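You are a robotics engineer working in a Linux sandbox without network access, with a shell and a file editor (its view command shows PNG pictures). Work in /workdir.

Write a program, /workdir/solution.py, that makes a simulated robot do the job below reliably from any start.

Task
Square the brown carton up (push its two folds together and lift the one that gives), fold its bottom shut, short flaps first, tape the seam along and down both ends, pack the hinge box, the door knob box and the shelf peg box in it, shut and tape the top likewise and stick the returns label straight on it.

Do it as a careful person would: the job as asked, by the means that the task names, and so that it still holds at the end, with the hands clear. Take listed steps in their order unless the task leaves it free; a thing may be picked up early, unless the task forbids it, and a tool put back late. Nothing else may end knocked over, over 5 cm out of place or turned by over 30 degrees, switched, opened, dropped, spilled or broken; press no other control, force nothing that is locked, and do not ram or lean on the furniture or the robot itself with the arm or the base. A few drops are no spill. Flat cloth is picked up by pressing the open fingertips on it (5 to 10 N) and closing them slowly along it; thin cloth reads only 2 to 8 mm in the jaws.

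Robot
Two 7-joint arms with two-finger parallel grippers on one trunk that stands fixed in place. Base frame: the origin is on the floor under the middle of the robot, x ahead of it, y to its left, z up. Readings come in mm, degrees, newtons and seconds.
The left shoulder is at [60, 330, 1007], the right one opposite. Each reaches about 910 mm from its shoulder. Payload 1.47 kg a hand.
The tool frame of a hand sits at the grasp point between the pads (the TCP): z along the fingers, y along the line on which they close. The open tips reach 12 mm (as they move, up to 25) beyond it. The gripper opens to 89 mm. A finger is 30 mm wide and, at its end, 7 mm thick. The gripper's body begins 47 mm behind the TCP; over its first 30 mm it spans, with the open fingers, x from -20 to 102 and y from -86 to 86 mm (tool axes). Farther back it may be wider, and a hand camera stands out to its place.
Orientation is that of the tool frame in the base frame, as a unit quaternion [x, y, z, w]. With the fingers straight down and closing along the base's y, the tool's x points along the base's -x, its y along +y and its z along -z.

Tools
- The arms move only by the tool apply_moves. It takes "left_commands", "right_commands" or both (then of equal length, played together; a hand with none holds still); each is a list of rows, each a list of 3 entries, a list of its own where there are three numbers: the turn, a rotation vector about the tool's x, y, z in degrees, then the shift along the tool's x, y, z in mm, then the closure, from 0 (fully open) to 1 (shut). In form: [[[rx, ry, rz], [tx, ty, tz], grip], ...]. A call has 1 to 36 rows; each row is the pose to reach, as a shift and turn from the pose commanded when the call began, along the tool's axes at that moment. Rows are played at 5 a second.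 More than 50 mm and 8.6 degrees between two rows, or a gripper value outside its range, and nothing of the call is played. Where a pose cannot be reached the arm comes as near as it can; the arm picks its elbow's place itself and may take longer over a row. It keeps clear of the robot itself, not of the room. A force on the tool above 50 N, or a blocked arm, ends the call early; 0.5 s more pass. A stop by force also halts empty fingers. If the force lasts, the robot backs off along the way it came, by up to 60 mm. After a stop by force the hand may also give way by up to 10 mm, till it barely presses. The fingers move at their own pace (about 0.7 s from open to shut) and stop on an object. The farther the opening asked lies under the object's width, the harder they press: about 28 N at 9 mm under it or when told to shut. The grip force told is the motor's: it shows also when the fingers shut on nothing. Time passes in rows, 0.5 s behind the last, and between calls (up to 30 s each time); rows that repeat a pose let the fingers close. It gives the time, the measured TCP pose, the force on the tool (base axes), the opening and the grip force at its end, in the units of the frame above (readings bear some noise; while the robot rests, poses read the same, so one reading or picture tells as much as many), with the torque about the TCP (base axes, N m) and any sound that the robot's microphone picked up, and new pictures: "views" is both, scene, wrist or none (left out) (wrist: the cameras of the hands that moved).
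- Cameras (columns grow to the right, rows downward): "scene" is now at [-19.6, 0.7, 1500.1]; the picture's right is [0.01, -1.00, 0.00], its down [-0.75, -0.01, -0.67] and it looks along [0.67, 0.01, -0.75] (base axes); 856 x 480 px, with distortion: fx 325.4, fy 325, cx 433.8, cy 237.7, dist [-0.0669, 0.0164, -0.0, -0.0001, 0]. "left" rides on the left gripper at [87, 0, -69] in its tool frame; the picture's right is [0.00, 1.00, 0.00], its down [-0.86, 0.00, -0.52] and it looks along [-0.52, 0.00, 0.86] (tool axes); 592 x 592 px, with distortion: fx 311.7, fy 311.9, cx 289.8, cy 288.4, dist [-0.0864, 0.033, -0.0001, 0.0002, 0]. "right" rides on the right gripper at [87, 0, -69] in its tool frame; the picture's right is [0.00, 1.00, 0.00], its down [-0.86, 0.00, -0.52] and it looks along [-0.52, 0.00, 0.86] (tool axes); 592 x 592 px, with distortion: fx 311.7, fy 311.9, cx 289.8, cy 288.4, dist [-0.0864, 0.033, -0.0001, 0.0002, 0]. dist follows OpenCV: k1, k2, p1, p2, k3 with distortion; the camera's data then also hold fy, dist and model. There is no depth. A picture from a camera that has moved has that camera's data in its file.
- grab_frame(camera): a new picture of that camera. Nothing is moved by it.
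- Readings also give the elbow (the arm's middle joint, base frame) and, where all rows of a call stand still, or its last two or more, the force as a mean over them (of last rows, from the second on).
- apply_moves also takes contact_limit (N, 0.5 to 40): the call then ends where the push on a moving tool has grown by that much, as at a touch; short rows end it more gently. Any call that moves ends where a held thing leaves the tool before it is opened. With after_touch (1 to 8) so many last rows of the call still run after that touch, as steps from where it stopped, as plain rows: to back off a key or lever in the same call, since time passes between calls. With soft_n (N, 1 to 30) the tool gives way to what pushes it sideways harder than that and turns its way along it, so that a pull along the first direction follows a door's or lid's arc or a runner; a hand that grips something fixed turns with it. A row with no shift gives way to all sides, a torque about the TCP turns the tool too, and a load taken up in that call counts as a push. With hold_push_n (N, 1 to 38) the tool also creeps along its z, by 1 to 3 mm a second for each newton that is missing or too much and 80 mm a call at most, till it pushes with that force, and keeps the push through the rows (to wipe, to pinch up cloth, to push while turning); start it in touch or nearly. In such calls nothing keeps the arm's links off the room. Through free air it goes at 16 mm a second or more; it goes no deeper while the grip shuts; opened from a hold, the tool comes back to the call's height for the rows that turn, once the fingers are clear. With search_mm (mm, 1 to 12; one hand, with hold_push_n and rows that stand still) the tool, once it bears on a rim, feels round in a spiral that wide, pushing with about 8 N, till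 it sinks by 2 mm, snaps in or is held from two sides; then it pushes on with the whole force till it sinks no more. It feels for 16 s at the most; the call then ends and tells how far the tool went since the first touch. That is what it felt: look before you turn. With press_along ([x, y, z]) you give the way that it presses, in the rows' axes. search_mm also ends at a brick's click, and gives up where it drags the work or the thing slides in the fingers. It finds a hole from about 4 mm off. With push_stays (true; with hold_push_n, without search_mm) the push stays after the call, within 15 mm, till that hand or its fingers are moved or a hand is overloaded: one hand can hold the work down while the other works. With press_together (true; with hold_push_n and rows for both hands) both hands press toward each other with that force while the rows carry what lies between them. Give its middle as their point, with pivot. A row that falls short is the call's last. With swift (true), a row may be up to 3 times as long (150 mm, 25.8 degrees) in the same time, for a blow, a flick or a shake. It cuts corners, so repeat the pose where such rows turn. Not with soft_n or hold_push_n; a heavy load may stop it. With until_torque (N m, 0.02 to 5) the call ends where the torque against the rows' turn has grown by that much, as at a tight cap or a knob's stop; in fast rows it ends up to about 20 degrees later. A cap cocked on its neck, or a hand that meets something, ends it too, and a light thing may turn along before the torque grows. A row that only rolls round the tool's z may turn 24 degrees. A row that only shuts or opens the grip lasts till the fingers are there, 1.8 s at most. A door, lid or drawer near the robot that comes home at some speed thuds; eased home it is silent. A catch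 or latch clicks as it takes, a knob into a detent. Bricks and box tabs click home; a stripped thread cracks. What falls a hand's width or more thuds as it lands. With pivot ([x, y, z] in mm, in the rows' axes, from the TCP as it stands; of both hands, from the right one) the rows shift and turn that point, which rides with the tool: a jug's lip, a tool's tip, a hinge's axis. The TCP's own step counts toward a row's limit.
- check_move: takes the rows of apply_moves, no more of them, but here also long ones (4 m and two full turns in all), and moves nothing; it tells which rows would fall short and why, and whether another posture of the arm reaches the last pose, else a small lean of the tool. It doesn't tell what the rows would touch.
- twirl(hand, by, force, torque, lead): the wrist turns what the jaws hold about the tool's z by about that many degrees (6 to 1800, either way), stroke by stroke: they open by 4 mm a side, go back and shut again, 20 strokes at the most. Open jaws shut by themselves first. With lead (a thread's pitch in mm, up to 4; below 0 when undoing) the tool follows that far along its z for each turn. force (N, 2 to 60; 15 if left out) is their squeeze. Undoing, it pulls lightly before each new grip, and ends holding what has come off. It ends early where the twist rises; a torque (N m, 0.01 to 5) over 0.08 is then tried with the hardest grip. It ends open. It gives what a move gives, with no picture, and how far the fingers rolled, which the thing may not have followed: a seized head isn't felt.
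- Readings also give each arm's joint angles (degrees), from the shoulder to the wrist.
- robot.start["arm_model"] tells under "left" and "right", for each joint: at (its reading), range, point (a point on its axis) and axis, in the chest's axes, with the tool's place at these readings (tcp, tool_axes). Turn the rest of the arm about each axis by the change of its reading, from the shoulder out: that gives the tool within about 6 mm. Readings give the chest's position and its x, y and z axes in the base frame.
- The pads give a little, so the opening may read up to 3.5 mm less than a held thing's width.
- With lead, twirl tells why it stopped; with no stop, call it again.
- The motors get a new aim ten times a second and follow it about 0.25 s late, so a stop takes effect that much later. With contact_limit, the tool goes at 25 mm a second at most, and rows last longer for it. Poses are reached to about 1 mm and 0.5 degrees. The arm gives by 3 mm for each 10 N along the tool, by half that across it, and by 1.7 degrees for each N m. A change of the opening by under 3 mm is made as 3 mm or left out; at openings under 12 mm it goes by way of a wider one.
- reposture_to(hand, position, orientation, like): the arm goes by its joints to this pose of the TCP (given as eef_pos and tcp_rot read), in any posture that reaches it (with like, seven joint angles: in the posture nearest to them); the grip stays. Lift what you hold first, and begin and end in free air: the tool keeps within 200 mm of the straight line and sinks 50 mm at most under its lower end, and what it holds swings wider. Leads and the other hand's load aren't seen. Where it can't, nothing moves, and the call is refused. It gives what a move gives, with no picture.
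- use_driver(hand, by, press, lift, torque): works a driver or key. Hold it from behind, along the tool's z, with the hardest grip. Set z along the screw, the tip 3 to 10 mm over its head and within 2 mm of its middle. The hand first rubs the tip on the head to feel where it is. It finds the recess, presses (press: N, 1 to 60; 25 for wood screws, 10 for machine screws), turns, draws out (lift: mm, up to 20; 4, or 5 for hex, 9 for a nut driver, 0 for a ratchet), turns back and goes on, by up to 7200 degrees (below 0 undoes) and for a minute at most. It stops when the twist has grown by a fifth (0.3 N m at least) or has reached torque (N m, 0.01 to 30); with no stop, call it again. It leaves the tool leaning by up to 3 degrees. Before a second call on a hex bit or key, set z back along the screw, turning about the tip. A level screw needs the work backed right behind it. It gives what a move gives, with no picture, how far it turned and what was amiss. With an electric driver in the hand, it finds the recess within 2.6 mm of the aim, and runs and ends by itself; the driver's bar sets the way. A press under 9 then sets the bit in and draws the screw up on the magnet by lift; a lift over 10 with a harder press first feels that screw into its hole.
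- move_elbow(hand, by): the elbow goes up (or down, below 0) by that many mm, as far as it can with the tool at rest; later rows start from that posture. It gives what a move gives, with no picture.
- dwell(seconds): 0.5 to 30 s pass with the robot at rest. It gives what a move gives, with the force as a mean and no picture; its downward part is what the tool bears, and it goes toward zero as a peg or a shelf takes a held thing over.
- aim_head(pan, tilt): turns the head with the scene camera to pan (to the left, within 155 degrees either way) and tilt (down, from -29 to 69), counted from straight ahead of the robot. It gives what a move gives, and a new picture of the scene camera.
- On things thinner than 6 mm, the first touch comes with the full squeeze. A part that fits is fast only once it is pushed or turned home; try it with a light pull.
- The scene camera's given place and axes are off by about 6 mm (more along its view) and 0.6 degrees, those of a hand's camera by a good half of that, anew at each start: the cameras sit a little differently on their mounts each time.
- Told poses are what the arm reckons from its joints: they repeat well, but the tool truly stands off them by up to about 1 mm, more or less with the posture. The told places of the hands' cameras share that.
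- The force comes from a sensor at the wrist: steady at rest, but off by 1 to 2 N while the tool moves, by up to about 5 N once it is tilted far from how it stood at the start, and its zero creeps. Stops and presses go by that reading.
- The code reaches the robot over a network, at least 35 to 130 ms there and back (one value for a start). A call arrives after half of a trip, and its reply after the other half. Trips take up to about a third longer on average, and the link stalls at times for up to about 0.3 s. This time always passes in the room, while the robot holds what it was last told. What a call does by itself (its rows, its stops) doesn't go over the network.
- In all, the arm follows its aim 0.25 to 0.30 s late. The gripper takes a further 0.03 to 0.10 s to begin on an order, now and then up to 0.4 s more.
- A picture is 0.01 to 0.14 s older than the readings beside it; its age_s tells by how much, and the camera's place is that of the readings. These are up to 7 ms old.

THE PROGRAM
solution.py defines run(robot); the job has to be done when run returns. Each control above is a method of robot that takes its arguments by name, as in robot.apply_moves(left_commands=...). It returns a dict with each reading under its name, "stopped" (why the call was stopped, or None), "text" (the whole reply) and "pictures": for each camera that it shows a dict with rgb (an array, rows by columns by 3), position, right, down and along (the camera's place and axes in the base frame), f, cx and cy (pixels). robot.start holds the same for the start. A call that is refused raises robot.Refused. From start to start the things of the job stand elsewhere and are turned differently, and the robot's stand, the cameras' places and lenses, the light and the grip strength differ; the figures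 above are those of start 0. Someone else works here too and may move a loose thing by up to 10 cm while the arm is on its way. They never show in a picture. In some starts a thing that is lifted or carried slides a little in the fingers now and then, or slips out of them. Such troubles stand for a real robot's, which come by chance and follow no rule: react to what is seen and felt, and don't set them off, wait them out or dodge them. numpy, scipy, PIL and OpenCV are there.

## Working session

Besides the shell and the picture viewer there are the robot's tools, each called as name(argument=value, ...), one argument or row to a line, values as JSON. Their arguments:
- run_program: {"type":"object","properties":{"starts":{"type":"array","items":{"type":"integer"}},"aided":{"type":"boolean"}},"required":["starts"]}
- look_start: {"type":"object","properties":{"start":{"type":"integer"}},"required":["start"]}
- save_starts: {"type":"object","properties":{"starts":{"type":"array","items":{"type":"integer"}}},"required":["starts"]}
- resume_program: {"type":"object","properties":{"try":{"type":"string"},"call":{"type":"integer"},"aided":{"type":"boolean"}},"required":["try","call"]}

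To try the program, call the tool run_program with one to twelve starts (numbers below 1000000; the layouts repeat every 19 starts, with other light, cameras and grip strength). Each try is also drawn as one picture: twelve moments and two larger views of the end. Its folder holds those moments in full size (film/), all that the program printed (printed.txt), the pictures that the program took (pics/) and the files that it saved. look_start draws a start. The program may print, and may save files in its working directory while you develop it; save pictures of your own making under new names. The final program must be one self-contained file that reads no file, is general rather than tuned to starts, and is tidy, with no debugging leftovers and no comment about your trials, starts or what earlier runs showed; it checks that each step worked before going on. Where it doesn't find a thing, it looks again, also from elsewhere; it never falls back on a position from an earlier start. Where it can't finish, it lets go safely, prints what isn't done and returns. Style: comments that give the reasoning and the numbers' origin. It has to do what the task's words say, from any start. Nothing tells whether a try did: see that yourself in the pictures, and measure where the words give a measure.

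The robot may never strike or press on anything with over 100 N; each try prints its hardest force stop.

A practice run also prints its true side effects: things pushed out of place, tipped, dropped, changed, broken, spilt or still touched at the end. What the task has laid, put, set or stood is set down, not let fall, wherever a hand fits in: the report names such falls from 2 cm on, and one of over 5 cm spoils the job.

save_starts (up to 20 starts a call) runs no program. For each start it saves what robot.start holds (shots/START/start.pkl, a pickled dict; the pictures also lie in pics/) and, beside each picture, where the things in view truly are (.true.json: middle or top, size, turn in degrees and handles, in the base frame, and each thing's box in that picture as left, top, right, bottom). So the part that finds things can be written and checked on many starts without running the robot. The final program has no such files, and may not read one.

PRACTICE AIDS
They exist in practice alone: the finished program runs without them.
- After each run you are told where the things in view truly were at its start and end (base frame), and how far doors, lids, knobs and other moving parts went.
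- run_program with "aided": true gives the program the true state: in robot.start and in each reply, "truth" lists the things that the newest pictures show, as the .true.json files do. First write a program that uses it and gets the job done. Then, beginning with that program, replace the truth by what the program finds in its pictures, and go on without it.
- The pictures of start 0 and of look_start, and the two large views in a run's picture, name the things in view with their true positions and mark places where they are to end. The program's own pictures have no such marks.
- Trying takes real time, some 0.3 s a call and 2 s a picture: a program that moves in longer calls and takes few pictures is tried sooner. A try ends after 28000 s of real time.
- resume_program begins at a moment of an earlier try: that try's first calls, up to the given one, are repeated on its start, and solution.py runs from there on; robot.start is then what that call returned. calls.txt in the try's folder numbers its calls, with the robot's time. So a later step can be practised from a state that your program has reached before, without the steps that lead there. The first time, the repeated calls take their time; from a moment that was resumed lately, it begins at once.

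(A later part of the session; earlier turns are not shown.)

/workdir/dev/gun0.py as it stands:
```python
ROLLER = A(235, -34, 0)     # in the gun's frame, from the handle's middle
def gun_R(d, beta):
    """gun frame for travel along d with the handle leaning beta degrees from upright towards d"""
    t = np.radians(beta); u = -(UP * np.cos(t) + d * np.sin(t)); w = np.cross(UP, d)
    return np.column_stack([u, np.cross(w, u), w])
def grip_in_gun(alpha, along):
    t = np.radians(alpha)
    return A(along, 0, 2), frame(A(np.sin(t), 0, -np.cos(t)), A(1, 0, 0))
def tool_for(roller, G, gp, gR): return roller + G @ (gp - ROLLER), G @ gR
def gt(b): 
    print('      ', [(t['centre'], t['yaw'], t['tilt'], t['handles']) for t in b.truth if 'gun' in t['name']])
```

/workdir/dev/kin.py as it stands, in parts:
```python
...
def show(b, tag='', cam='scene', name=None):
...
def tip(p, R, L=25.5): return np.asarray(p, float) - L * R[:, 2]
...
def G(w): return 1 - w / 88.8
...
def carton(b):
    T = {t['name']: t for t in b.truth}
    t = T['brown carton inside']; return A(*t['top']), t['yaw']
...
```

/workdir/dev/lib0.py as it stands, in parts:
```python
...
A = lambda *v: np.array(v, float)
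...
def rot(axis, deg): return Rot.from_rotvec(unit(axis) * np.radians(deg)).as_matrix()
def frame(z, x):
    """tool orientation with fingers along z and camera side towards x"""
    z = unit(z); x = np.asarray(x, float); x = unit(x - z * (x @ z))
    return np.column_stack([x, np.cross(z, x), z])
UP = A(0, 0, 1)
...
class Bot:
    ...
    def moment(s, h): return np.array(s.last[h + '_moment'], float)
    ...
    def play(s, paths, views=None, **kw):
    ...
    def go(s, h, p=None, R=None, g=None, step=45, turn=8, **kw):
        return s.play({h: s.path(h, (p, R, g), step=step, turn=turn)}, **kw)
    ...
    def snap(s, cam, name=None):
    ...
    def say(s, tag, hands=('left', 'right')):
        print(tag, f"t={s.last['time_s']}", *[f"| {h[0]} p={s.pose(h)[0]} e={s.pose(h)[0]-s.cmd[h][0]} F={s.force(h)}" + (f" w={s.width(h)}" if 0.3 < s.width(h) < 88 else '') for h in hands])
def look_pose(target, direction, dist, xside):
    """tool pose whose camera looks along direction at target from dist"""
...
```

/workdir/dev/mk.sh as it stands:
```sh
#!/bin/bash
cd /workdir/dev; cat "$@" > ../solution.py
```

resume_program(
  try="027_start0",
  call=121,
  aided=true,
)

```text
start 0: the program ran to its end; ended at 234 s after 41 calls; force stops 0; side effects: returns back bottom is still touched; returns front bottom is still touched; returns gun is still touched; picture: runs/028_start0/film.png
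truly, at the start (base frame, mm): brown carton middle [629.0, -155.0, 722.0], turned -90.0 degrees; hinge box middle [530.0, 106.0, 738.0], turned -142.0 degrees; brown carton inside top [584.0, -155.0, 798.0], turned -90.0 degrees; door knob box middle [532.0, 223.0, 739.0], turned 119.0 degrees; shelf peg box middle [667.0, 103.0, 735.0], turned 161.0 degrees; returns label middle [791.0, 58.0, 795.0], turned -121.0 degrees; brown carton back bottom flap middle [539.0, -305.0, 731.0], turned to 0.0 degrees (shut 90.0, open 0.0); brown carton front bottom flap middle [540.0, -155.0, 722.0], turned to 0.0 degrees (shut 90.0, open 0.0); brown carton left bottom flap middle [544.0, -120.0, 728.0], turned to 0.0 degrees (shut 90.0, open 0.0); brown carton back wall middle [628.0, -305.0, 731.0], turned to 178.0 degrees (shut 90.0, open 0.0); brown carton left wall middle [629.0, -120.0, 728.0], turned to 2.0 degrees (shut 90.0, open 0.0)
truly, at the end (base frame, mm): brown carton middle [589.0, -221.0, 846.0], turned 6.0 degrees; hinge box middle [530.0, 106.0, 738.0], turned -142.0 degrees; brown carton inside top [581.0, -144.0, 891.0], turned 6.0 degrees; door knob box middle [532.0, 223.0, 739.0], turned 119.0 degrees; shelf peg box middle [667.0, 103.0, 735.0], turned 161.0 degrees; brown carton left bottom flap middle [511.0, -153.0, 889.0], turned to 96.8 degrees (shut 90.0, open 0.0); red tape gun middle [745.0, -417.0, 1042.0], turned -15.0 degrees; brown carton left wall middle [473.0, -155.0, 846.0], turned to 87.4 degrees (shut 90.0, open 0.0); brown carton front bottom flap middle [585.0, -183.0, 900.0], turned to 85.2 degrees (shut 90.0, open 0.0); brown carton back bottom flap middle [584.0, -105.0, 900.0], turned to 85.4 degrees (shut 90.0, open 0.0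); brown carton back wall middle [581.0, -67.0, 846.0], turned to 92.6 degrees (shut 90.0, open 0.0); brown carton right bottom flap middle [658.0, -135.0, 889.0], turned to 96.4 degrees (shut 90.0, open 0.0); brown carton left top flap middle [473.0, -155.0, 762.0], turned to -1.3 degrees (shut 90.0, open 0.0); brown carton front top flap middle [589.0, -220.0, 758.0], turned to 1.7 degrees (shut 90.0, open 0.0); brown carton back top flap middle [580.0, -67.0, 758.0], turned to -0.3 degrees (shut 90.0, open 0.0); brown carton right wall middle [696.0, -133.0, 846.0], turned to 87.4 degrees (shut 90.0, open 0.0)
truly, parts that move: brown carton back bottom flap turns from 90 (shut) to 0 (open) degrees: 0 at the start, -0.3 to 90.5 on the way, 85.4 at the end; brown carton front bottom flap turns from 90 (shut) to 0 (open) degrees: 0 at the start, 0 to 90.5 on the way, 85.2 at the end; brown carton left bottom flap turns from 90 (shut) to 0 (open) degrees: 0 at the start, 0 to 169.2 on the way, 96.8 at the end; brown carton back wall turns from 90 (shut) to 0 (open) degrees: 178 at the start, 91.8 to 178 on the way, 92.6 at the end; brown carton left wall turns from 90 (shut) to 0 (open) degrees: 2 at the start, 2 to 88.2 on the way, 87.4 at the end; brown carton right bottom flap turns from 90 (shut) to 0 (open) degrees: 77.3 at the start, 77.3 to 169.1 on the way, 96.4 at the end; brown carton right wall turns from 90 (shut) to 0 (open) degrees: 88.2 at the start, 87.4 to 88.2 on the way, 87.4 at the end; brown carton right top flap turns from 90 (shut) to 0 (open) degrees: 0.5 at the start, 0.5 to 0.5 on the way, 0.5 at the end
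```

```bash
cd /workdir/dev; ./L 200; ./M 4 1.1 330,70,650,330; tail -1 $(ls -dt ../runs/* | head -1)/calls.txt
```

```text
runs/028_start0
[ 15.8  45.1  19.8  51.8  21.6  66.9 -67.5]
pinch t=177.9 | l p=[ 664.8 -135.1  967.5] e=[-0.2 -0.1 -0.5] F=[-0.8  0.3  0.6] w=3.6 | r p=[ 500.7 -478.7 1080.2] e=[0.7 1.3 0.2] F=[0.3 0.3 0.1]
     [1] C [578, -227, 846] y0 t90; th=87.4; b:L97 R96 F0 B-0; t:L-1 F1 B0
     [2] C [578, -227, 846] y0 t90; th=87.4; b:L97 R96 F0 B-0; t:L-1 F1 B0
[ 578. -150.  891.] 0.0
(array([  33. ,   18.5,   16.7,   94.6,  -19.3,   58.9, -122.7]), np.float64(0.001450089094580085))
[  32.4   16.    17.8   85.2  -17.    70.1 -126.2] [-24.2  11.6  18.   99.4  32.1  76.3  73.9]
     [3] C [578, -227, 846] y0 t90; th=87.4; b:L97 R96 F0 B-0; t:L-1 F1 B0
(0, 0) t=197.2 | l p=[496.3 -88.  982.2] e=[-0.1  0.  -0.3] F=[-0.3  0.6  0. ] w=33.9 | r p=[ 583.8 -254.   970.7] e=[0.8 0.3 0.8] F=[ 0.2 -0.4  0.3]
     [4] C [578, -226, 846] y0 t90; th=87.4; b:L97 R96 F0 B0; t:L-1 F1 B0
(15, 15) t=199.2 | l p=[ 496.5 -101.4  981.5] e=[0.1 1.4 0.4] F=[-1.7  4.3  1.4] w=34.8 | r p=[ 585.  -239.9  972.7] e=[ 2.  -1.7  1.9] F=[ 1.3 -3.9  0.9]
     [5] C [584, -223, 846] y3 t90; th=87.4; b:L97 R96 F10 B11; t:L-1 F1 B0
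(40, 45) t=201.2 | l p=[ 497.2 -123.3  973.7] e=[0.8 1.8 3.2] F=[-0.8  4.8  4.2] w=34.8 | r p=[ 585.1 -209.7  962.7] e=[ 2.1 -1.8  5. ] F=[ 1.8 -3.9  4.2]
     [6] C [589, -219, 846] y6 t90; th=87.4; b:L97 R96 F36 B33; t:L-1 F1 B0
(45, 90) t=203.1 | l p=[ 497.6 -128.2  971.7] e=[1.2 0.7 4.5] F=[-0.5  4.3  5.3] w=34.8 | r p=[ 584.  -189.4  933.6] e=[1.  0.2 6.3] F=[-3.1 -2.5  8.1]
     [7] C [589, -221, 846] y6 t90; th=87.4; b:L97 R96 F81 B37; t:L-1 R0 F2
(70, 94) t=205.1 | l p=[ 498.3 -142.9  953.1] e=[ 1.9 -0.   6.2] F=[1.5 1.4 6. ] w=34.5 | r p=[ 584.2 -188.1  930.4] e=[1.2 0.9 6. ] F=[-2.8 -1.7  7.5]
     [8] C [589, -220, 846] y6 t90; th=87.4; b:L97 R96 F86 B61; t:L-1 R0 F1
(90, 94) t=207.1 | l p=[ 497.6 -147.7  933. ] e=[ 1.2 -0.7  5.5] F=[2.1 0.1 5.3] w=33.9 | r p=[ 583.8 -187.2  930.1] e=[0.8 1.8 5.7] F=[-2.4 -0.5  7.1]
     [9] C [589, -219, 846] y6 t90; th=87.4; b:L97 R96 F87 B83; t:L-1 R0 F0
(97, 94) t=209.1 | l p=[ 497.8 -147.9  926.9] e=[ 1.4 -1.1  6.3] F=[1.8 0.3 6.6] w=33.9 | r p=[ 583.8 -187.   928.7] e=[0.8 2.  4.3] F=[-1.1  0.   4.5]
     [10] C [589, -219, 846] y6 t90; th=87.4; b:L97 R96 F89 B89; t:L-1 F0 B1
held t=211.3 | l p=[ 497.6 -148.5  925.5] e=[ 1.2 -1.7  8.9] F=[ 0.6  0.6 10.2] w=34.5 | r p=[ 583.2 -248.9 1025.2] e=[0.2 0.1 0.8] F=[0.1 0.4 0.2]
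     [11] C [589, -219, 846] y6 t90; th=87.4; b:L97 R96 F90 B90; t:L-1 F1 B0
[ -56.8   18.1   30.3  119.8   72.9   20.6 -105.7]
STOP stopped in row 13 (right hand): the force on the tool changed by as much as was asked; the
at t=221.0 | r p=[ 608.4 -582.4  749.8] e=[0. 0. 0.] F=[-0.3  0.4  0.2] w=53.7
grip t=223.1 | r p=[ 609.2 -581.9  749.9] e=[0.8 0.5 0.1] F=[-0.6  0.8  0.2] w=21.9
[36.9  0.7  0.9]
SHORT right [-14.  -13.6  -7.4] 10.36146805300271 [-26.3  55.9  20.6  22.2  23.4 103.8  68.7] time_s: 233.5
left_eef_pos: [498.1, -150.0, 930.8]
left_tcp_rot: [-0.001, 0.991, -0.007, 0.135]
left_ft_force: [-1.2, 0.9, 6.0]
left_moment: [-0.02, -0.04, -0.03]
left_width: 33.9
left_grasp_force: 0.0
left_joint angles: [37.6, 30.3, 17.3, 86.3, -24.6, 56.6, -115.7]
left_elbow: [201.9, 201.1, 1235.0
162 233.5 s apply_moves
```

View /workdir/v/a.png

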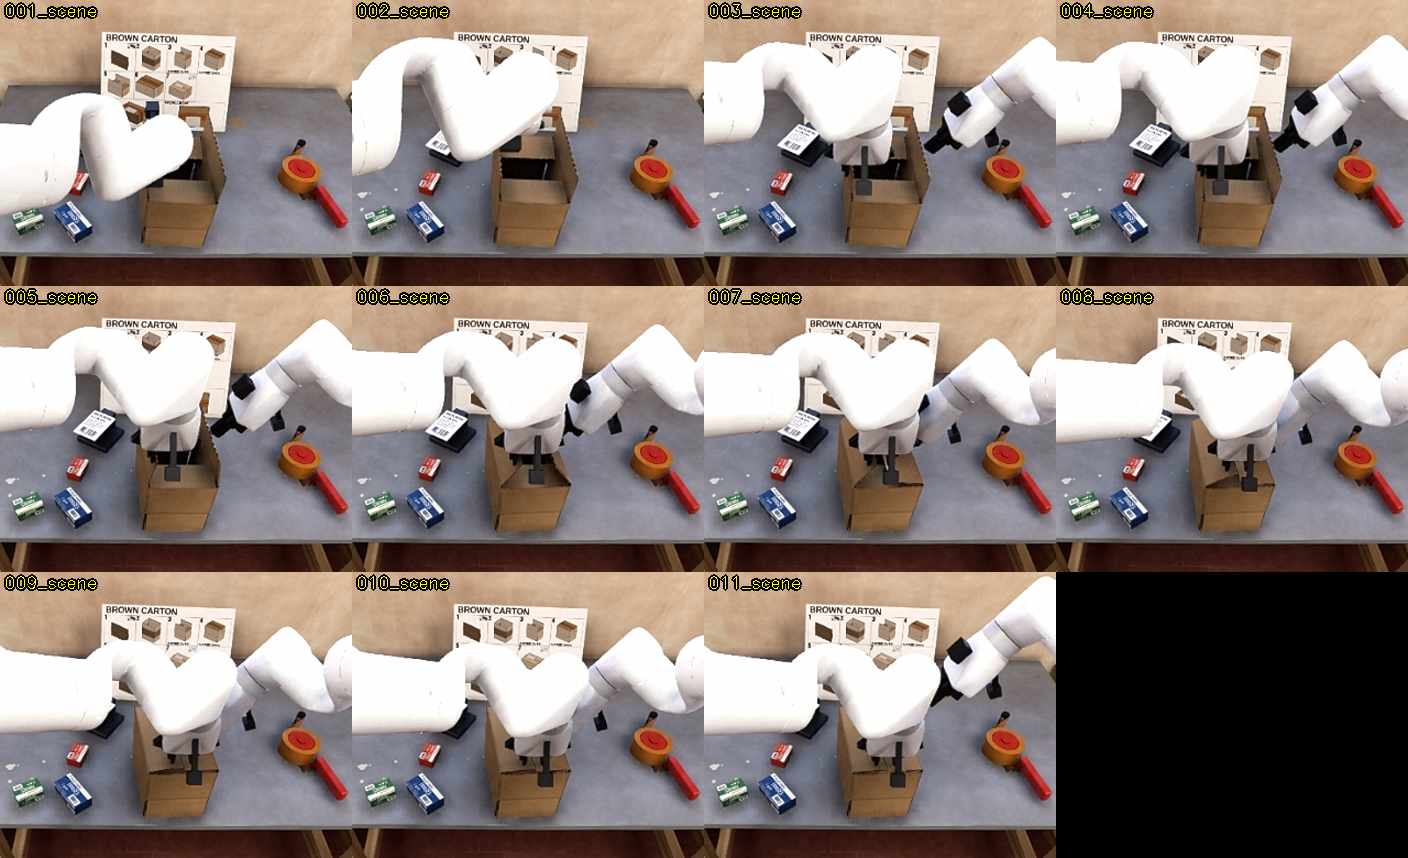

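```bash
cd /workdir/dev; cat > e10.py <<'E'
def run(robot):
    b = Bot(robot); b.grip['left'] = G(34)
    b.go('left', b.cmd['left'][0] - A(0, 0, 8)); b.say('hold'); show(b)
    c, yaw = carton(b); c[2] = 899
    e = rot(UP, yaw) @ A(1, 0, 0); d = -e
    gp, gR = A(36.9, .7, .9), grip_in_gun(47, 35)[1]
    at = lambda s, z, beta: (*tool_for(c + e * s + UP * z, gun_R(d, beta), gp, gR), 1)
    b.go('right', *at(100, 70, 30), step=25, turn=5); print(b.q('right'))
    b.go('right', *at(140, 0, 15), step=20, turn=4)
    b.go('right', *at(140, -55, 8), step=15); b.say('out'); print(b.q('right')); b.snap('right'); gt(b)
    def rep(tag): b.say(tag); print('    M', b.moment('right').round(2).tolist(), b.last['text'][-200:].replace('\n', ' ') if 'sound' in b.last['text'] else ''); b.snap('right')
    for s in (130, 126, 122, 118, 114):
        b.go('right', *at(s, -55, 8), step=4); b.say(f's {s}')
    for z in (-35, -15, 0):
        b.go('right', *at(116, z, 8), step=5); rep(f'z {z}')
    b.play({'right': [at(114 + 3 * np.cos(t), 3 * np.sin(t), 8 + 5 * t) for t in np.linspace(0, np.pi / 2, 8)]}); rep('edge')
    for s, be in ((90, 20), (50, 25), (0, 25)):
        b.go('right', *at(s, 3, be), step=6); rep(f's {s}')
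    show(b)
E
./mk.sh lib0.py kin.py gun0.py e10.py
```

```text
(no output)
```

resume_program(
  try="028_start0",
  call=161,
  aided=true,
)

```text
start 0: the program ran to its end; ended at 258 s after 26 calls; force stops 0; side effects: returns back bottom is still touched; returns front bottom is still touched; returns gun is still touched; picture: runs/029_start0/film.png
truly, at the start (base frame, mm): brown carton middle [629.0, -155.0, 722.0], turned -90.0 degrees; hinge box middle [530.0, 106.0, 738.0], turned -142.0 degrees; brown carton inside top [584.0, -155.0, 798.0], turned -90.0 degrees; door knob box middle [532.0, 223.0, 739.0], turned 119.0 degrees; shelf peg box middle [667.0, 103.0, 735.0], turned 161.0 degrees; returns label middle [791.0, 58.0, 795.0], turned -121.0 degrees; brown carton back bottom flap middle [539.0, -305.0, 731.0], turned to 0.0 degrees (shut 90.0, open 0.0); brown carton front bottom flap middle [540.0, -155.0, 722.0], turned to 0.0 degrees (shut 90.0, open 0.0); brown carton left bottom flap middle [544.0, -120.0, 728.0], turned to 0.0 degrees (shut 90.0, open 0.0); brown carton back wall middle [628.0, -305.0, 731.0], turned to 178.0 degrees (shut 90.0, open 0.0); brown carton left wall middle [629.0, -120.0, 728.0], turned to 2.0 degrees (shut 90.0, open 0.0)
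truly, at the end (base frame, mm): brown carton middle [588.0, -222.0, 846.0], turned 6.0 degrees; hinge box middle [530.0, 106.0, 738.0], turned -142.0 degrees; brown carton inside top [581.0, -146.0, 891.0], turned 6.0 degrees; door knob box middle [532.0, 223.0, 739.0], turned 119.0 degrees; shelf peg box middle [667.0, 103.0, 735.0], turned 161.0 degrees; returns label middle [791.0, 58.0, 795.0], turned -121.0 degrees; brown carton left bottom flap middle [510.0, -154.0, 889.0], turned to 96.8 degrees (shut 90.0, open 0.0); brown carton left wall middle [473.0, -156.0, 846.0], turned to 87.6 degrees (shut 90.0, open 0.0); red tape gun middle [581.0, -146.0, 1059.0], turned 6.0 degrees; brown carton front bottom flap middle [585.0, -184.0, 897.0], turned to 90.5 degrees (shut 90.0, open 0.0); brown carton back bottom flap middle [583.0, -107.0, 897.0], turned to 90.5 degrees (shut 90.0, open 0.0); brown carton back wall middle [579.0, -69.0, 846.0], turned to 92.4 degrees (shut 90.0, open 0.0); brown carton right bottom flap middle [657.0, -137.0, 889.0], turned to 96.4 degrees (shut 90.0, open 0.0); brown carton left top flap middle [472.0, -156.0, 762.0], turned to -1.3 degrees (shut 90.0, open 0.0); brown carton front top flap middle [588.0, -221.0, 758.0], turned to 2.4 degrees (shut 90.0, open 0.0); brown carton back top flap middle [579.0, -68.0, 758.0], turned to -1.2 degrees (shut 90.0, open 0.0)
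truly, parts that move: brown carton back bottom flap turns from 90 (shut) to 0 (open) degrees: 0 at the start, -0.3 to 90.5 on the way, 90.5 at the end; brown carton front bottom flap turns from 90 (shut) to 0 (open) degrees: 0 at the start, 0 to 90.5 on the way, 90.5 at the end; brown carton left bottom flap turns from 90 (shut) to 0 (open) degrees: 0 at the start, 0 to 96.9 on the way, 96.8 at the end; brown carton back wall turns from 90 (shut) to 0 (open) degrees: 178 at the start, 92 to 178 on the way, 92.4 at the end; brown carton left wall turns from 90 (shut) to 0 (open) degrees: 2 at the start, 2 to 88 on the way, 87.6 at the end; brown carton right bottom flap turns from 90 (shut) to 0 (open) degrees: 96.5 at the start, 96.4 to 96.5 on the way, 96.4 at the end; brown carton right wall turns from 90 (shut) to 0 (open) degrees: 88 at the start, 87.4 to 88 on the way, 87.6 at the end; brown carton left top flap turns from 90 (shut) to 0 (open) degrees: -1.3 at the start, -1.3 to -1.3 on the way, -1.3 at the end
```

```bash
cd /workdir/dev; ./L 200; ./M 4 .62 "" "0*_right.png"; tail -1 $(ls -dt ../runs/* | head -1)/calls.txt
```

```text
runs/029_start0
hold t=229.1 | l p=[ 497.9 -150.8  925.8] e=[-0.1 -0.9  3.2] F=[-1.5  0.7  8.4] w=34.5 | r p=[ 605.1 -582.1 1030.7] e=[ 0.1  0.  -0.1] F=[ 0.2  0.2 -4.2] w=21.9
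     [1] C [589, -221, 846] y6 t90; th=87.4; b:L97 R96 F90 B90; t:L-1 F2 B-1; gun [659, -555, 1030] y10 t0
[-33.    1.5  38.1 100.5  50.3  61.4  58.3]
out t=237.5 | l p=[ 498.  -150.5  925.7] e=[ 0.  -0.6  3.1] F=[-1.9  1.2  8.8] w=33.9 | r p=[ 727.7 -130.6 1044.5] e=[ 0.6 -0.  -0.5] F=[ 0.3  0.4 -3.9] w=21.9
[-14.6  46.3  35.9  55.8  17.9  74.5  87.1]
       [([751.0, -128.0, 987.0], 4.0, 90, [[722.0, -131.0, 1078.0]])]
s 130 t=238.9 | l p=[ 498.  -150.5  925.7] e=[ 0.  -0.6  3.1] F=[-1.7  1.2  8.8] w=33.9 | r p=[ 717.3 -132.3 1044.1] e=[ 0.2 -0.7 -0.9] F=[ 0.6  0.2 -3.9] w=21.9
s 126 t=239.8 | l p=[ 498.  -150.5  925.7] e=[ 0.  -0.6  3.1] F=[-1.5  1.1  8.5] w=34.5 | r p=[ 714.3 -131.7 1044.8] e=[ 1.1  0.3 -0.2] F=[ 2.4  0.6 -3.9] w=21.9
s 122 t=240.8 | l p=[ 498.  -150.5  925.7] e=[ 0.  -0.6  3.1] F=[-1.9  1.2  8.8] w=34.5 | r p=[ 711.6 -132.9 1045.2] e=[ 2.4 -0.5  0.2] F=[ 3.8  0.7 -4.5] w=21.9
s 118 t=241.8 | l p=[ 497.4 -150.6  925.7] e=[-0.6 -0.7  3.1] F=[-2.6  1.6  9. ] w=34.5 | r p=[ 708.4 -133.1 1045.9] e=[ 3.2 -0.2  0.9] F=[ 5.1  0.7 -4.2] w=21.9
s 114 t=242.8 | l p=[ 496.9 -150.8  925.7] e=[-1.1 -0.9  3.1] F=[-3.6  1.6  9.4] w=34.5 | r p=[ 705.  -133.8 1046.9] e=[ 3.8 -0.5  1.9] F=[ 6.6  1.  -3.8] w=21.9
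z -35 t=244.5 | l p=[ 496.7 -151.   925.7] e=[-1.3 -1.1  3.1] F=[-4.3  1.8 10. ] w=34.5 | r p=[ 706.  -134.1 1065.5] e=[ 2.8 -1.   0.5] F=[ 5.6  0.3 -4.2] w=22.5
    M [0.0, -0.97, -0.06] 
z -15 t=246.1 | l p=[ 496.9 -150.9  925.7] e=[-1.1 -1.   3.1] F=[-4.   1.3  9.6] w=34.5 | r p=[ 706.3 -133.4 1085.7] e=[ 3.1 -0.3  0.7] F=[ 5.5  0.4 -3.9] w=22.5
    M [0.0, -0.84, -0.02] 
z 0 t=247.4 | l p=[ 496.6 -151.   925.7] e=[-1.4 -1.1  3.1] F=[-4.1  1.6  9.3] w=34.5 | r p=[ 706.  -133.8 1101. ] e=[ 2.8 -0.7  1. ] F=[ 5.3  0.7 -3.9] w=22.5
    M [-0.03, -0.82, -0.01] 
edge t=249.8 | l p=[ 498.1 -150.5  925.9] e=[ 0.1 -0.6  3.3] F=[-2.3  1.5  9.1] w=34.5 | r p=[ 676.5 -136.4 1104.1] e=[ 2.7 -0.3  2.1] F=[ 4.8  1.2 -2.1] w=21.9
    M [0.21, -0.82, -0.06] 
s 90 t=252.0 | l p=[ 497.7 -150.5  925.4] e=[-0.3 -0.6  2.8] F=[-2.1  1.4  8.3] w=34.5 | r p=[ 637.6 -139.5 1108.7] e=[2.  0.7 8.7] F=[1.3 0.8 7.8] w=22.5
    M [-0.01, -0.62, -0.01] 
s 50 t=254.8 | l p=[ 497.7 -150.8  925.4] e=[-0.3 -0.9  2.8] F=[-1.5  1.5  8.6] w=34.5 | r p=[ 580.4 -145.8 1104.1] e=[1.6 0.3 7.9] F=[1.5 0.8 7.4] w=21.9
    M [0.0, -0.69, 0.06] 
s 0 t=257.3 | l p=[ 497.7 -150.8  925.4] e=[-0.3 -0.9  2.8] F=[-1.6  1.5  8.6] w=34.5 | r p=[ 539.1 -150.5 1103.8] e=[10.   0.9  7.6] F=[1.6 0.6 7.8] w=21.9
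    M [-0.02, -0.74, 0.02] 
     [10] C [588, -222, 846] y6 t90; th=87.6; b:L97 R96 F90 B90; t:L-1 F2 B-1; gun [581, -146, 1059] y6 t90
187 257.6 s grab_frame
```

View /workdir/v/a.png

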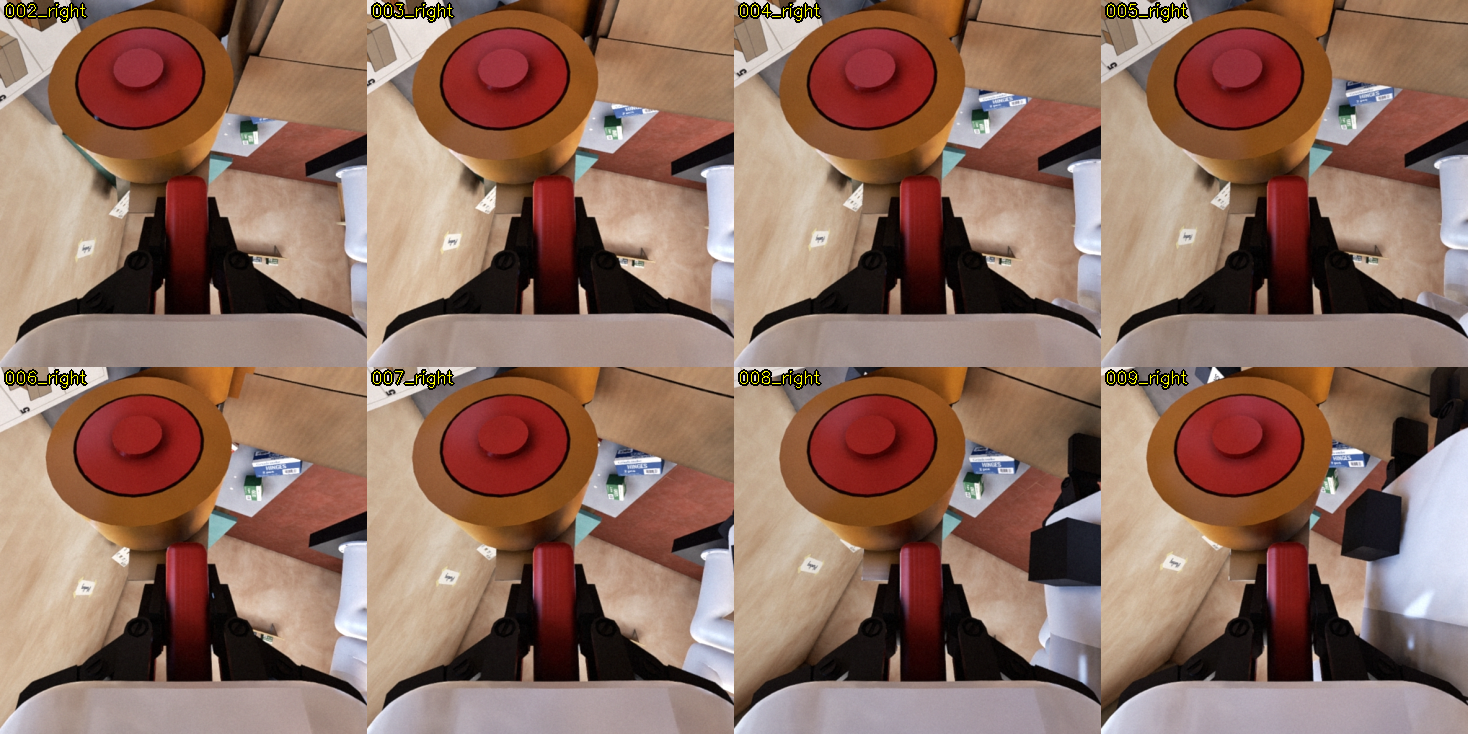

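```bash
cd /workdir/runs/029_start0; ls film; python3 -c "
import cv2,glob
for f in sorted(glob.glob('film/*'))[-3:]: print(f,cv2.imread(f).shape)
print(cv2.imread('film.png').shape)"
```

```text
00_164s.png
01_173s.png
02_182s.png
03_193s.png
04_203s.png
05_214s.png
06_228s.png
07_229s.png
08_242s.png
09_255s.png
10_258s.png
11_258s.png
film/09_255s.png (400, 640, 3)
film/10_258s.png (400, 640, 3)
film/11_258s.png (400, 640, 3)
(1000, 1280, 3)
```

View /workdir/runs/029_start0/film.png

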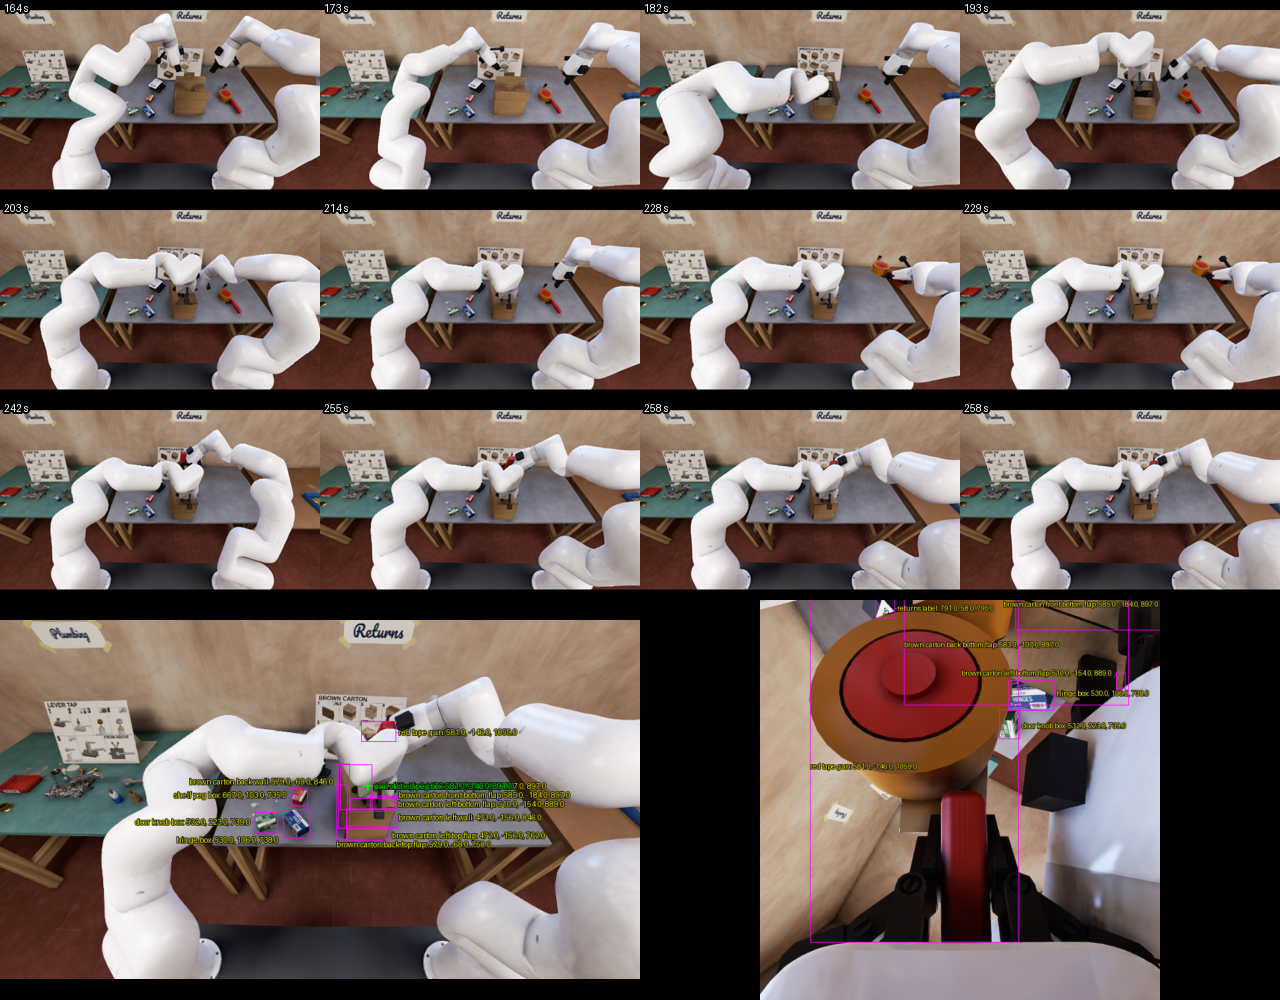

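```bash
cd /workdir/dev; tail -6 ../runs/029_start0/calls.txt; cat > e11.py <<'E'
def run(robot):
    b = Bot(robot); b.grip['left'] = G(34)
    c, yaw = A(581, -144, 899), 6
    e = rot(UP, yaw) @ A(1, 0, 0); d = -e
    gp, gR = A(36.9, .7, .9), grip_in_gun(47, 35)[1]
    at = lambda s, z, beta: (*tool_for(c + e * s + UP * z, gun_R(d, beta), gp, gR), 1)
    b.cmd['right'] = at(50, 3, 25)[:2]
    b.go('left', b.cmd['left'][0] + A(-40, 60, 80)); show(b); b.say('off')
    b.go('left', A(480, 100, 1050))
    p, R = look_pose(A(620, -144, 900), A(0.15, -1, -.7), 300, UP)
    b.repost('left', p, R); b.snap('left')
    def rep(tag): b.say(tag, ['right']); print('    M', b.moment('right').round(2).tolist(), b.last['text'][-200:].replace('\n', ' ') if 'sound' in b.last['text'] else ''); b.snap('left')
    for s, be in ((0, 30), (-50, 40), (-100, 45)):
        b.go('right', *at(s, 4, be), step=6); rep(f's {s}')
    show(b)
E
./mk.sh lib0.py kin.py gun0.py e11.py
```

```text
182 252.1 s grab_frame
183 254.8 s apply_moves
184 254.9 s grab_frame
185 257.3 s apply_moves
186 257.5 s grab_frame
187 257.6 s grab_frame
```

resume_program(
  try="029_start0",
  call=184,
  aided=true,
)

```text
start 0: the program ran to its end; ended at 271 s after 12 calls; force stops 0; side effects: returns gun is still touched; picture: runs/030_start0/film.png
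truly, at the start (base frame, mm): brown carton middle [629.0, -155.0, 722.0], turned -90.0 degrees; hinge box middle [530.0, 106.0, 738.0], turned -142.0 degrees; brown carton inside top [584.0, -155.0, 798.0], turned -90.0 degrees; door knob box middle [532.0, 223.0, 739.0], turned 119.0 degrees; shelf peg box middle [667.0, 103.0, 735.0], turned 161.0 degrees; returns label middle [791.0, 58.0, 795.0], turned -121.0 degrees; brown carton back bottom flap middle [539.0, -305.0, 731.0], turned to 0.0 degrees (shut 90.0, open 0.0); brown carton front bottom flap middle [540.0, -155.0, 722.0], turned to 0.0 degrees (shut 90.0, open 0.0); brown carton left bottom flap middle [544.0, -120.0, 728.0], turned to 0.0 degrees (shut 90.0, open 0.0); brown carton back wall middle [628.0, -305.0, 731.0], turned to 178.0 degrees (shut 90.0, open 0.0); brown carton left wall middle [629.0, -120.0, 728.0], turned to 2.0 degrees (shut 90.0, open 0.0)
truly, at the end (base frame, mm): brown carton middle [588.0, -221.0, 846.0], turned 6.0 degrees; hinge box middle [530.0, 106.0, 738.0], turned -142.0 degrees; brown carton inside top [581.0, -144.0, 891.0], turned 6.0 degrees; door knob box middle [532.0, 223.0, 739.0], turned 119.0 degrees; shelf peg box middle [667.0, 103.0, 735.0], turned 161.0 degrees; returns label middle [791.0, 58.0, 795.0], turned -121.0 degrees; red tape gun middle [421.0, -163.0, 1044.0], turned 6.0 degrees; brown carton back bottom flap middle [583.0, -105.0, 897.0], turned to 90.5 degrees (shut 90.0, open 0.0); brown carton back wall middle [579.0, -67.0, 846.0], turned to 92.4 degrees (shut 90.0, open 0.0); brown carton right bottom flap middle [657.0, -135.0, 889.0], turned to 96.4 degrees (shut 90.0, open 0.0); brown carton left bottom flap middle [510.0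, -152.0, 889.0], turned to 96.8 degrees (shut 90.0, open 0.0); brown carton front bottom flap middle [584.0, -183.0, 897.0], turned to 90.5 degrees (shut 90.0, open 0.0); brown carton right wall middle [695.0, -133.0, 846.0], turned to 87.6 degrees (shut 90.0, open 0.0); brown carton back top flap middle [579.0, -67.0, 758.0], turned to 0.0 degrees (shut 90.0, open 0.0); brown carton left wall middle [472.0, -155.0, 846.0], turned to 87.6 degrees (shut 90.0, open 0.0); brown carton left top flap middle [471.0, -155.0, 762.0], turned to -1.3 degrees (shut 90.0, open 0.0)
truly, parts that move: brown carton back bottom flap turns from 90 (shut) to 0 (open) degrees: 0 at the start, 0 to 90.5 on the way, 90.5 at the end; brown carton front bottom flap turns from 90 (shut) to 0 (open) degrees: 0 at the start, 0 to 90.5 on the way, 90.5 at the end; brown carton left bottom flap turns from 90 (shut) to 0 (open) degrees: 0 at the start, 0 to 96.8 on the way, 96.8 at the end; brown carton back wall turns from 90 (shut) to 0 (open) degrees: 178 at the start, 92.4 to 178 on the way, 92.4 at the end; brown carton left wall turns from 90 (shut) to 0 (open) degrees: 2 at the start, 2 to 87.6 on the way, 87.6 at the end; brown carton right bottom flap turns from 90 (shut) to 0 (open) degrees: 96.4 at the start, 96.4 to 96.4 on the way, 96.4 at the end; brown carton left top flap turns from 90 (shut) to 0 (open) degrees: -1.3 at the start, -1.3 to -1.3 on the way, -1.3 at the end; brown carton back top flap turns from 90 (shut) to 0 (open) degrees: -0.2 at the start, -1.2 to -0 on the way, 0 at the end
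```

```bash
cd /workdir/dev; ./L 200; ./M 3 .8 "" "0*.png"; tail -1 $(ls -dt ../runs/* | head -1)/calls.txt
```

```text
runs/030_start0
     [1] C [588, -221, 846] y6 t90; th=87.6; b:L97 R96 F90 B90; t:L-1 B-0; gun [621, -141, 1059] y6 t90
off t=256.3 | l p=[458.4 -89.1 998. ] e=[ 1.   1.6 -7.3] F=[-0.5  0.1 -0.2] w=33.9 | r p=[ 580.3 -145.2 1104.1] e=[ 1.5 -0.1  7.9] F=[0.7 1.  8.3] w=21.9
s 0 t=264.2 | r p=[ 513.6 -152.9 1097.7] e=[ 1.1 -0.8  5.8] F=[1.1 0.5 4.8] w=21.9
    M [0.06, -0.59, 0.02] 
s -50 t=267.8 | r p=[ 432.3 -161.6 1081.8] e=[ 1.1 -0.9  4.7] F=[0.6 0.2 3.6] w=21.9
    M [0.03, -0.61, 0.0] 
s -100 t=270.8 | r p=[ 367.6 -168.7 1071.7] e=[ 0.9 -1.3  4.1] F=[0.6 0.2 3.7] w=21.9
    M [0.0, -0.69, 0.0] 
     [6] C [588, -221, 846] y6 t90; th=87.6; b:L97 R96 F90 B90; t:L-1 B0; gun [421, -163, 1044] y6 t90
196 271.0 s grab_frame
```

View /workdir/v/a.png

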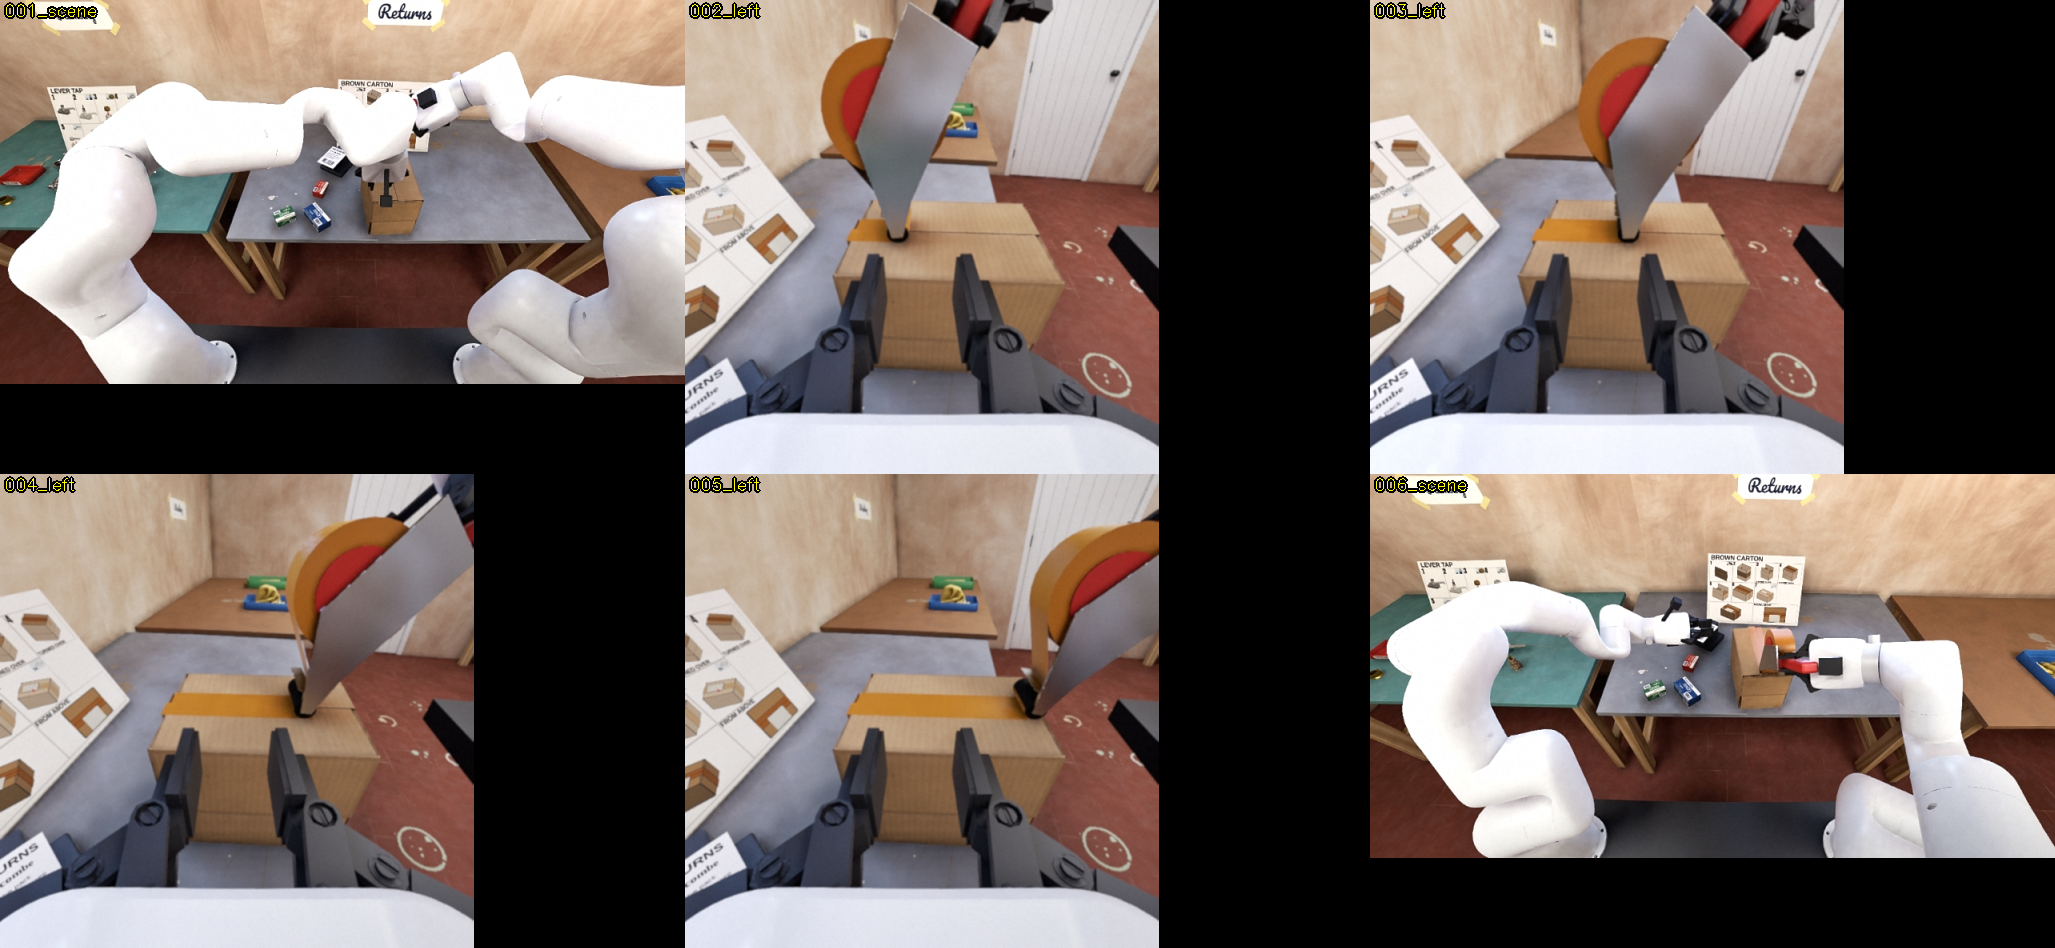

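```bash
cd /workdir/dev; cat > e12.py <<'E'
def run(robot):
    b = Bot(robot); b.grip['left'] = G(34)
    c, yaw = A(581, -144, 899), 6
    e = rot(UP, yaw) @ A(1, 0, 0); d = -e; l = np.cross(UP, e)
    gp, gR = A(36.9, .7, .9), grip_in_gun(47, 35)[1]
    at = lambda s, z, beta: (*tool_for(c + e * s + UP * z, gun_R(d, beta), gp, gR), 1)
    b.cmd['right'] = at(-100, 4, 45)[:2]
    R = frame(-l - UP * .9, UP)
    p = tip(c + l * 42 + UP * 11, R)
    b.go('left', p + A(0, 20, 40), R, 1); b.go('left', p - A(0, 0, 12), step=8); b.say('hold'); print(b.q('left'), b.q('right'))
    def rep(tag, pic=True):
        b.say(tag); print('    M', b.moment('right').round(2).tolist(), b.q('right'), b.last['text'][-200:].replace('\n', ' ') if 'sound' in b.last['text'] else '')
        if pic: show(b)
    b.go('right', *at(-112, 4, 48), step=6)
    b.play({'right': [at(-112 - 7 * np.sin(t), -3 + 7 * np.cos(t), 48 + 3 * t) for t in np.linspace(0, np.pi / 2, 8)]}); rep('edge')
    for z in (-20, -40, -60):
        b.go('right', *at(-119, z, 52), step=5); rep(f'z {z}', z == -60)
    for be in (46, 40, 34, 28, 22):
        b.go('right', *at(-119, -60, be), turn=2); rep(f'beta {be}', be == 22)
    b.go('right', *at(-125, -70, 22), step=4); rep('pull', 0)
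    b.go('right', *at(-135, -70, 22), step=4); rep('pull', 0)
    b.go('right', *at(-160, -70, 22), step=6); rep('pull')
    b.go('right', *at(-160, 50, 30), step=15); rep('up')
    b.go('right', b.cmd['right'][0] + A(60, -200, 0), step=25); rep('away')
E
./mk.sh lib0.py kin.py gun0.py e12.py
```

```text
(no output)
```

resume_program(
  try="030_start0",
  call=196,
  aided=true,
)

```text
start 0: the program ran to its end; ended at 283 s after 8 calls; force stops 0; side effects: returns back bottom is still touched; returns gun is still touched; picture: runs/031_start0/film.png
truly, at the start (base frame, mm): brown carton middle [629.0, -155.0, 722.0], turned -90.0 degrees; hinge box middle [530.0, 106.0, 738.0], turned -142.0 degrees; brown carton inside top [584.0, -155.0, 798.0], turned -90.0 degrees; door knob box middle [532.0, 223.0, 739.0], turned 119.0 degrees; shelf peg box middle [667.0, 103.0, 735.0], turned 161.0 degrees; returns label middle [791.0, 58.0, 795.0], turned -121.0 degrees; brown carton back bottom flap middle [539.0, -305.0, 731.0], turned to 0.0 degrees (shut 90.0, open 0.0); brown carton front bottom flap middle [540.0, -155.0, 722.0], turned to 0.0 degrees (shut 90.0, open 0.0); brown carton left bottom flap middle [544.0, -120.0, 728.0], turned to 0.0 degrees (shut 90.0, open 0.0); brown carton back wall middle [628.0, -305.0, 731.0], turned to 178.0 degrees (shut 90.0, open 0.0); brown carton left wall middle [629.0, -120.0, 728.0], turned to 2.0 degrees (shut 90.0, open 0.0)
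truly, at the end (base frame, mm): brown carton middle [594.0, -225.0, 846.0], turned 7.0 degrees; hinge box middle [530.0, 106.0, 738.0], turned -142.0 degrees; brown carton inside top [585.0, -149.0, 891.0], turned 7.0 degrees; door knob box middle [532.0, 223.0, 739.0], turned 119.0 degrees; shelf peg box middle [667.0, 103.0, 735.0], turned 161.0 degrees; returns label middle [791.0, 58.0, 795.0], turned -121.0 degrees; brown carton back bottom flap middle [586.0, -110.0, 897.0], turned to 90.5 degrees (shut 90.0, open 0.0); brown carton back wall middle [582.0, -72.0, 846.0], turned to 92.4 degrees (shut 90.0, open 0.0); red tape gun middle [381.0, -165.0, 1026.0], turned 5.0 degrees; brown carton right bottom flap middle [661.0, -139.0, 889.0], turned to 96.4 degrees (shut 90.0, open 0.0); brown carton left bottom flap middle [515.0, -159.0, 889.0], turned to 96.8 degrees (shut 90.0, open 0.0); brown carton front bottom flap middle [590.0, -187.0, 897.0], turned to 90.5 degrees (shut 90.0, open 0.0); brown carton left wall middle [477.0, -162.0, 846.0], turned to 87.6 degrees (shut 90.0, open 0.0); brown carton right wall middle [699.0, -136.0, 846.0], turned to 87.6 degrees (shut 90.0, open 0.0); brown carton back top flap middle [582.0, -69.0, 758.0], turned to -4.8 degrees (shut 90.0, open 0.0); brown carton left top flap middle [476.0, -162.0, 761.0], turned to -1.3 degrees (shut 90.0, open 0.0)
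truly, parts that move: brown carton back bottom flap turns from 90 (shut) to 0 (open) degrees: 0 at the start, 0 to 90.5 on the way, 90.5 at the end; brown carton front bottom flap turns from 90 (shut) to 0 (open) degrees: 0 at the start, 0 to 90.5 on the way, 90.5 at the end; brown carton left bottom flap turns from 90 (shut) to 0 (open) degrees: 0 at the start, 0 to 96.8 on the way, 96.8 at the end; brown carton back wall turns from 90 (shut) to 0 (open) degrees: 178 at the start, 92.4 to 178 on the way, 92.4 at the end; brown carton left wall turns from 90 (shut) to 0 (open) degrees: 2 at the start, 2 to 87.6 on the way, 87.6 at the end; brown carton right bottom flap turns from 90 (shut) to 0 (open) degrees: 96.4 at the start, 96.4 to 96.4 on the way, 96.4 at the end; brown carton left top flap turns from 90 (shut) to 0 (open) degrees: -1.3 at the start, -1.3 to -1.3 on the way, -1.3 at the end; brown carton back top flap turns from 90 (shut) to 0 (open) degrees: -1.2 at the start, -4.8 to -0 on the way, -4.8 at the end
```

```bash
cd /workdir/dev; ./L 200; ./M 3 1.4 330,110,650,350; tail -1 $(ls -dt ../runs/* | head -1)/calls.txt
```

```text
runs/031_start0
hold t=275.5 | l p=[576.8 -82.3 925.2] e=[ 2.2  1.1 10.1] F=[-4.1  3.8 14.3] | r p=[ 367.3 -169.2 1071.8] e=[ 0.6 -1.8  4.2] F=[ 0.3 -0.5  3.8] w=21.9
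[  8.8  27.2  25.9 103.8  55.4  32.2 -98.1] [-28.  -62.9  20.3 161.4  78.9  76.4  30. ]
edge t=279.1 | l p=[576.8 -83.2 925.3] e=[ 2.2  0.2 10.2] F=[-3.1  2.2 13.7] | r p=[ 325.6 -173.2 1050.8] e=[-1.3 -1.6  7.2] F=[-6.3 -0.1  9.7] w=21.9
    M [-0.11, -0.74, -0.08] [-22.9 -81.5  15.9 174.9  80.7  76.4  28.3] 
     [1] C [589, -226, 846] y6 t90; th=87.6; b:L97 R96 F90 B90; t:L-1 B-4; gun [383, -167, 1031] y6 t90
z -20 t=280.7 | l p=[579.  -82.8 925.1] e=[ 4.4  0.6 10. ] F=[ 2.4 -0.4 11.6] | r p=[ 324.5 -171.5 1044.4] e=[-4.2 -0.1 16.1] F=[-17.1   1.2  22. ] w=22.8
    M [0.16, -1.12, 0.21] [-22.  -81.9  16.4 176.3  82.1  75.8  26.8] 
z -40 t=281.6 | l p=[579.  -82.8 925.1] e=[ 4.4  0.6 10. ] F=[ 2.2 -0.4 11.8] | r p=[ 324.3 -171.5 1043.6] e=[-4.4 -0.1 35.3] F=[-17.9   0.9  22.4] w=23.1
    M [0.15, -1.13, 0.17] [-22.  -82.   16.4 176.5  82.1  75.8  26.7] 
SHORT right [-4.4 -0.1 55.2] 3.455441674363618 [-21.9 -82.   16.4 176.5  82.1  75.8  26.7] time_s: 282.4
left_eef_pos: [579.0, -82.8, 925.1]
left_tcp_rot: [0.678, -0.608, 0.313, 0.27]
left_ft_force: [2.2, -0.4, 11.9]
left_moment: [-0.17, -0.17, 0.11]
left_width: 0.0
left_grasp_force: 21.7
left_joint angles: [8.8, 27.6, 26.0, 103.5, 55.7, 31.7, -98.5]
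left_elbow: [232.0, 280.1, 1244.9]
rig
204 282.4 s apply_moves
```

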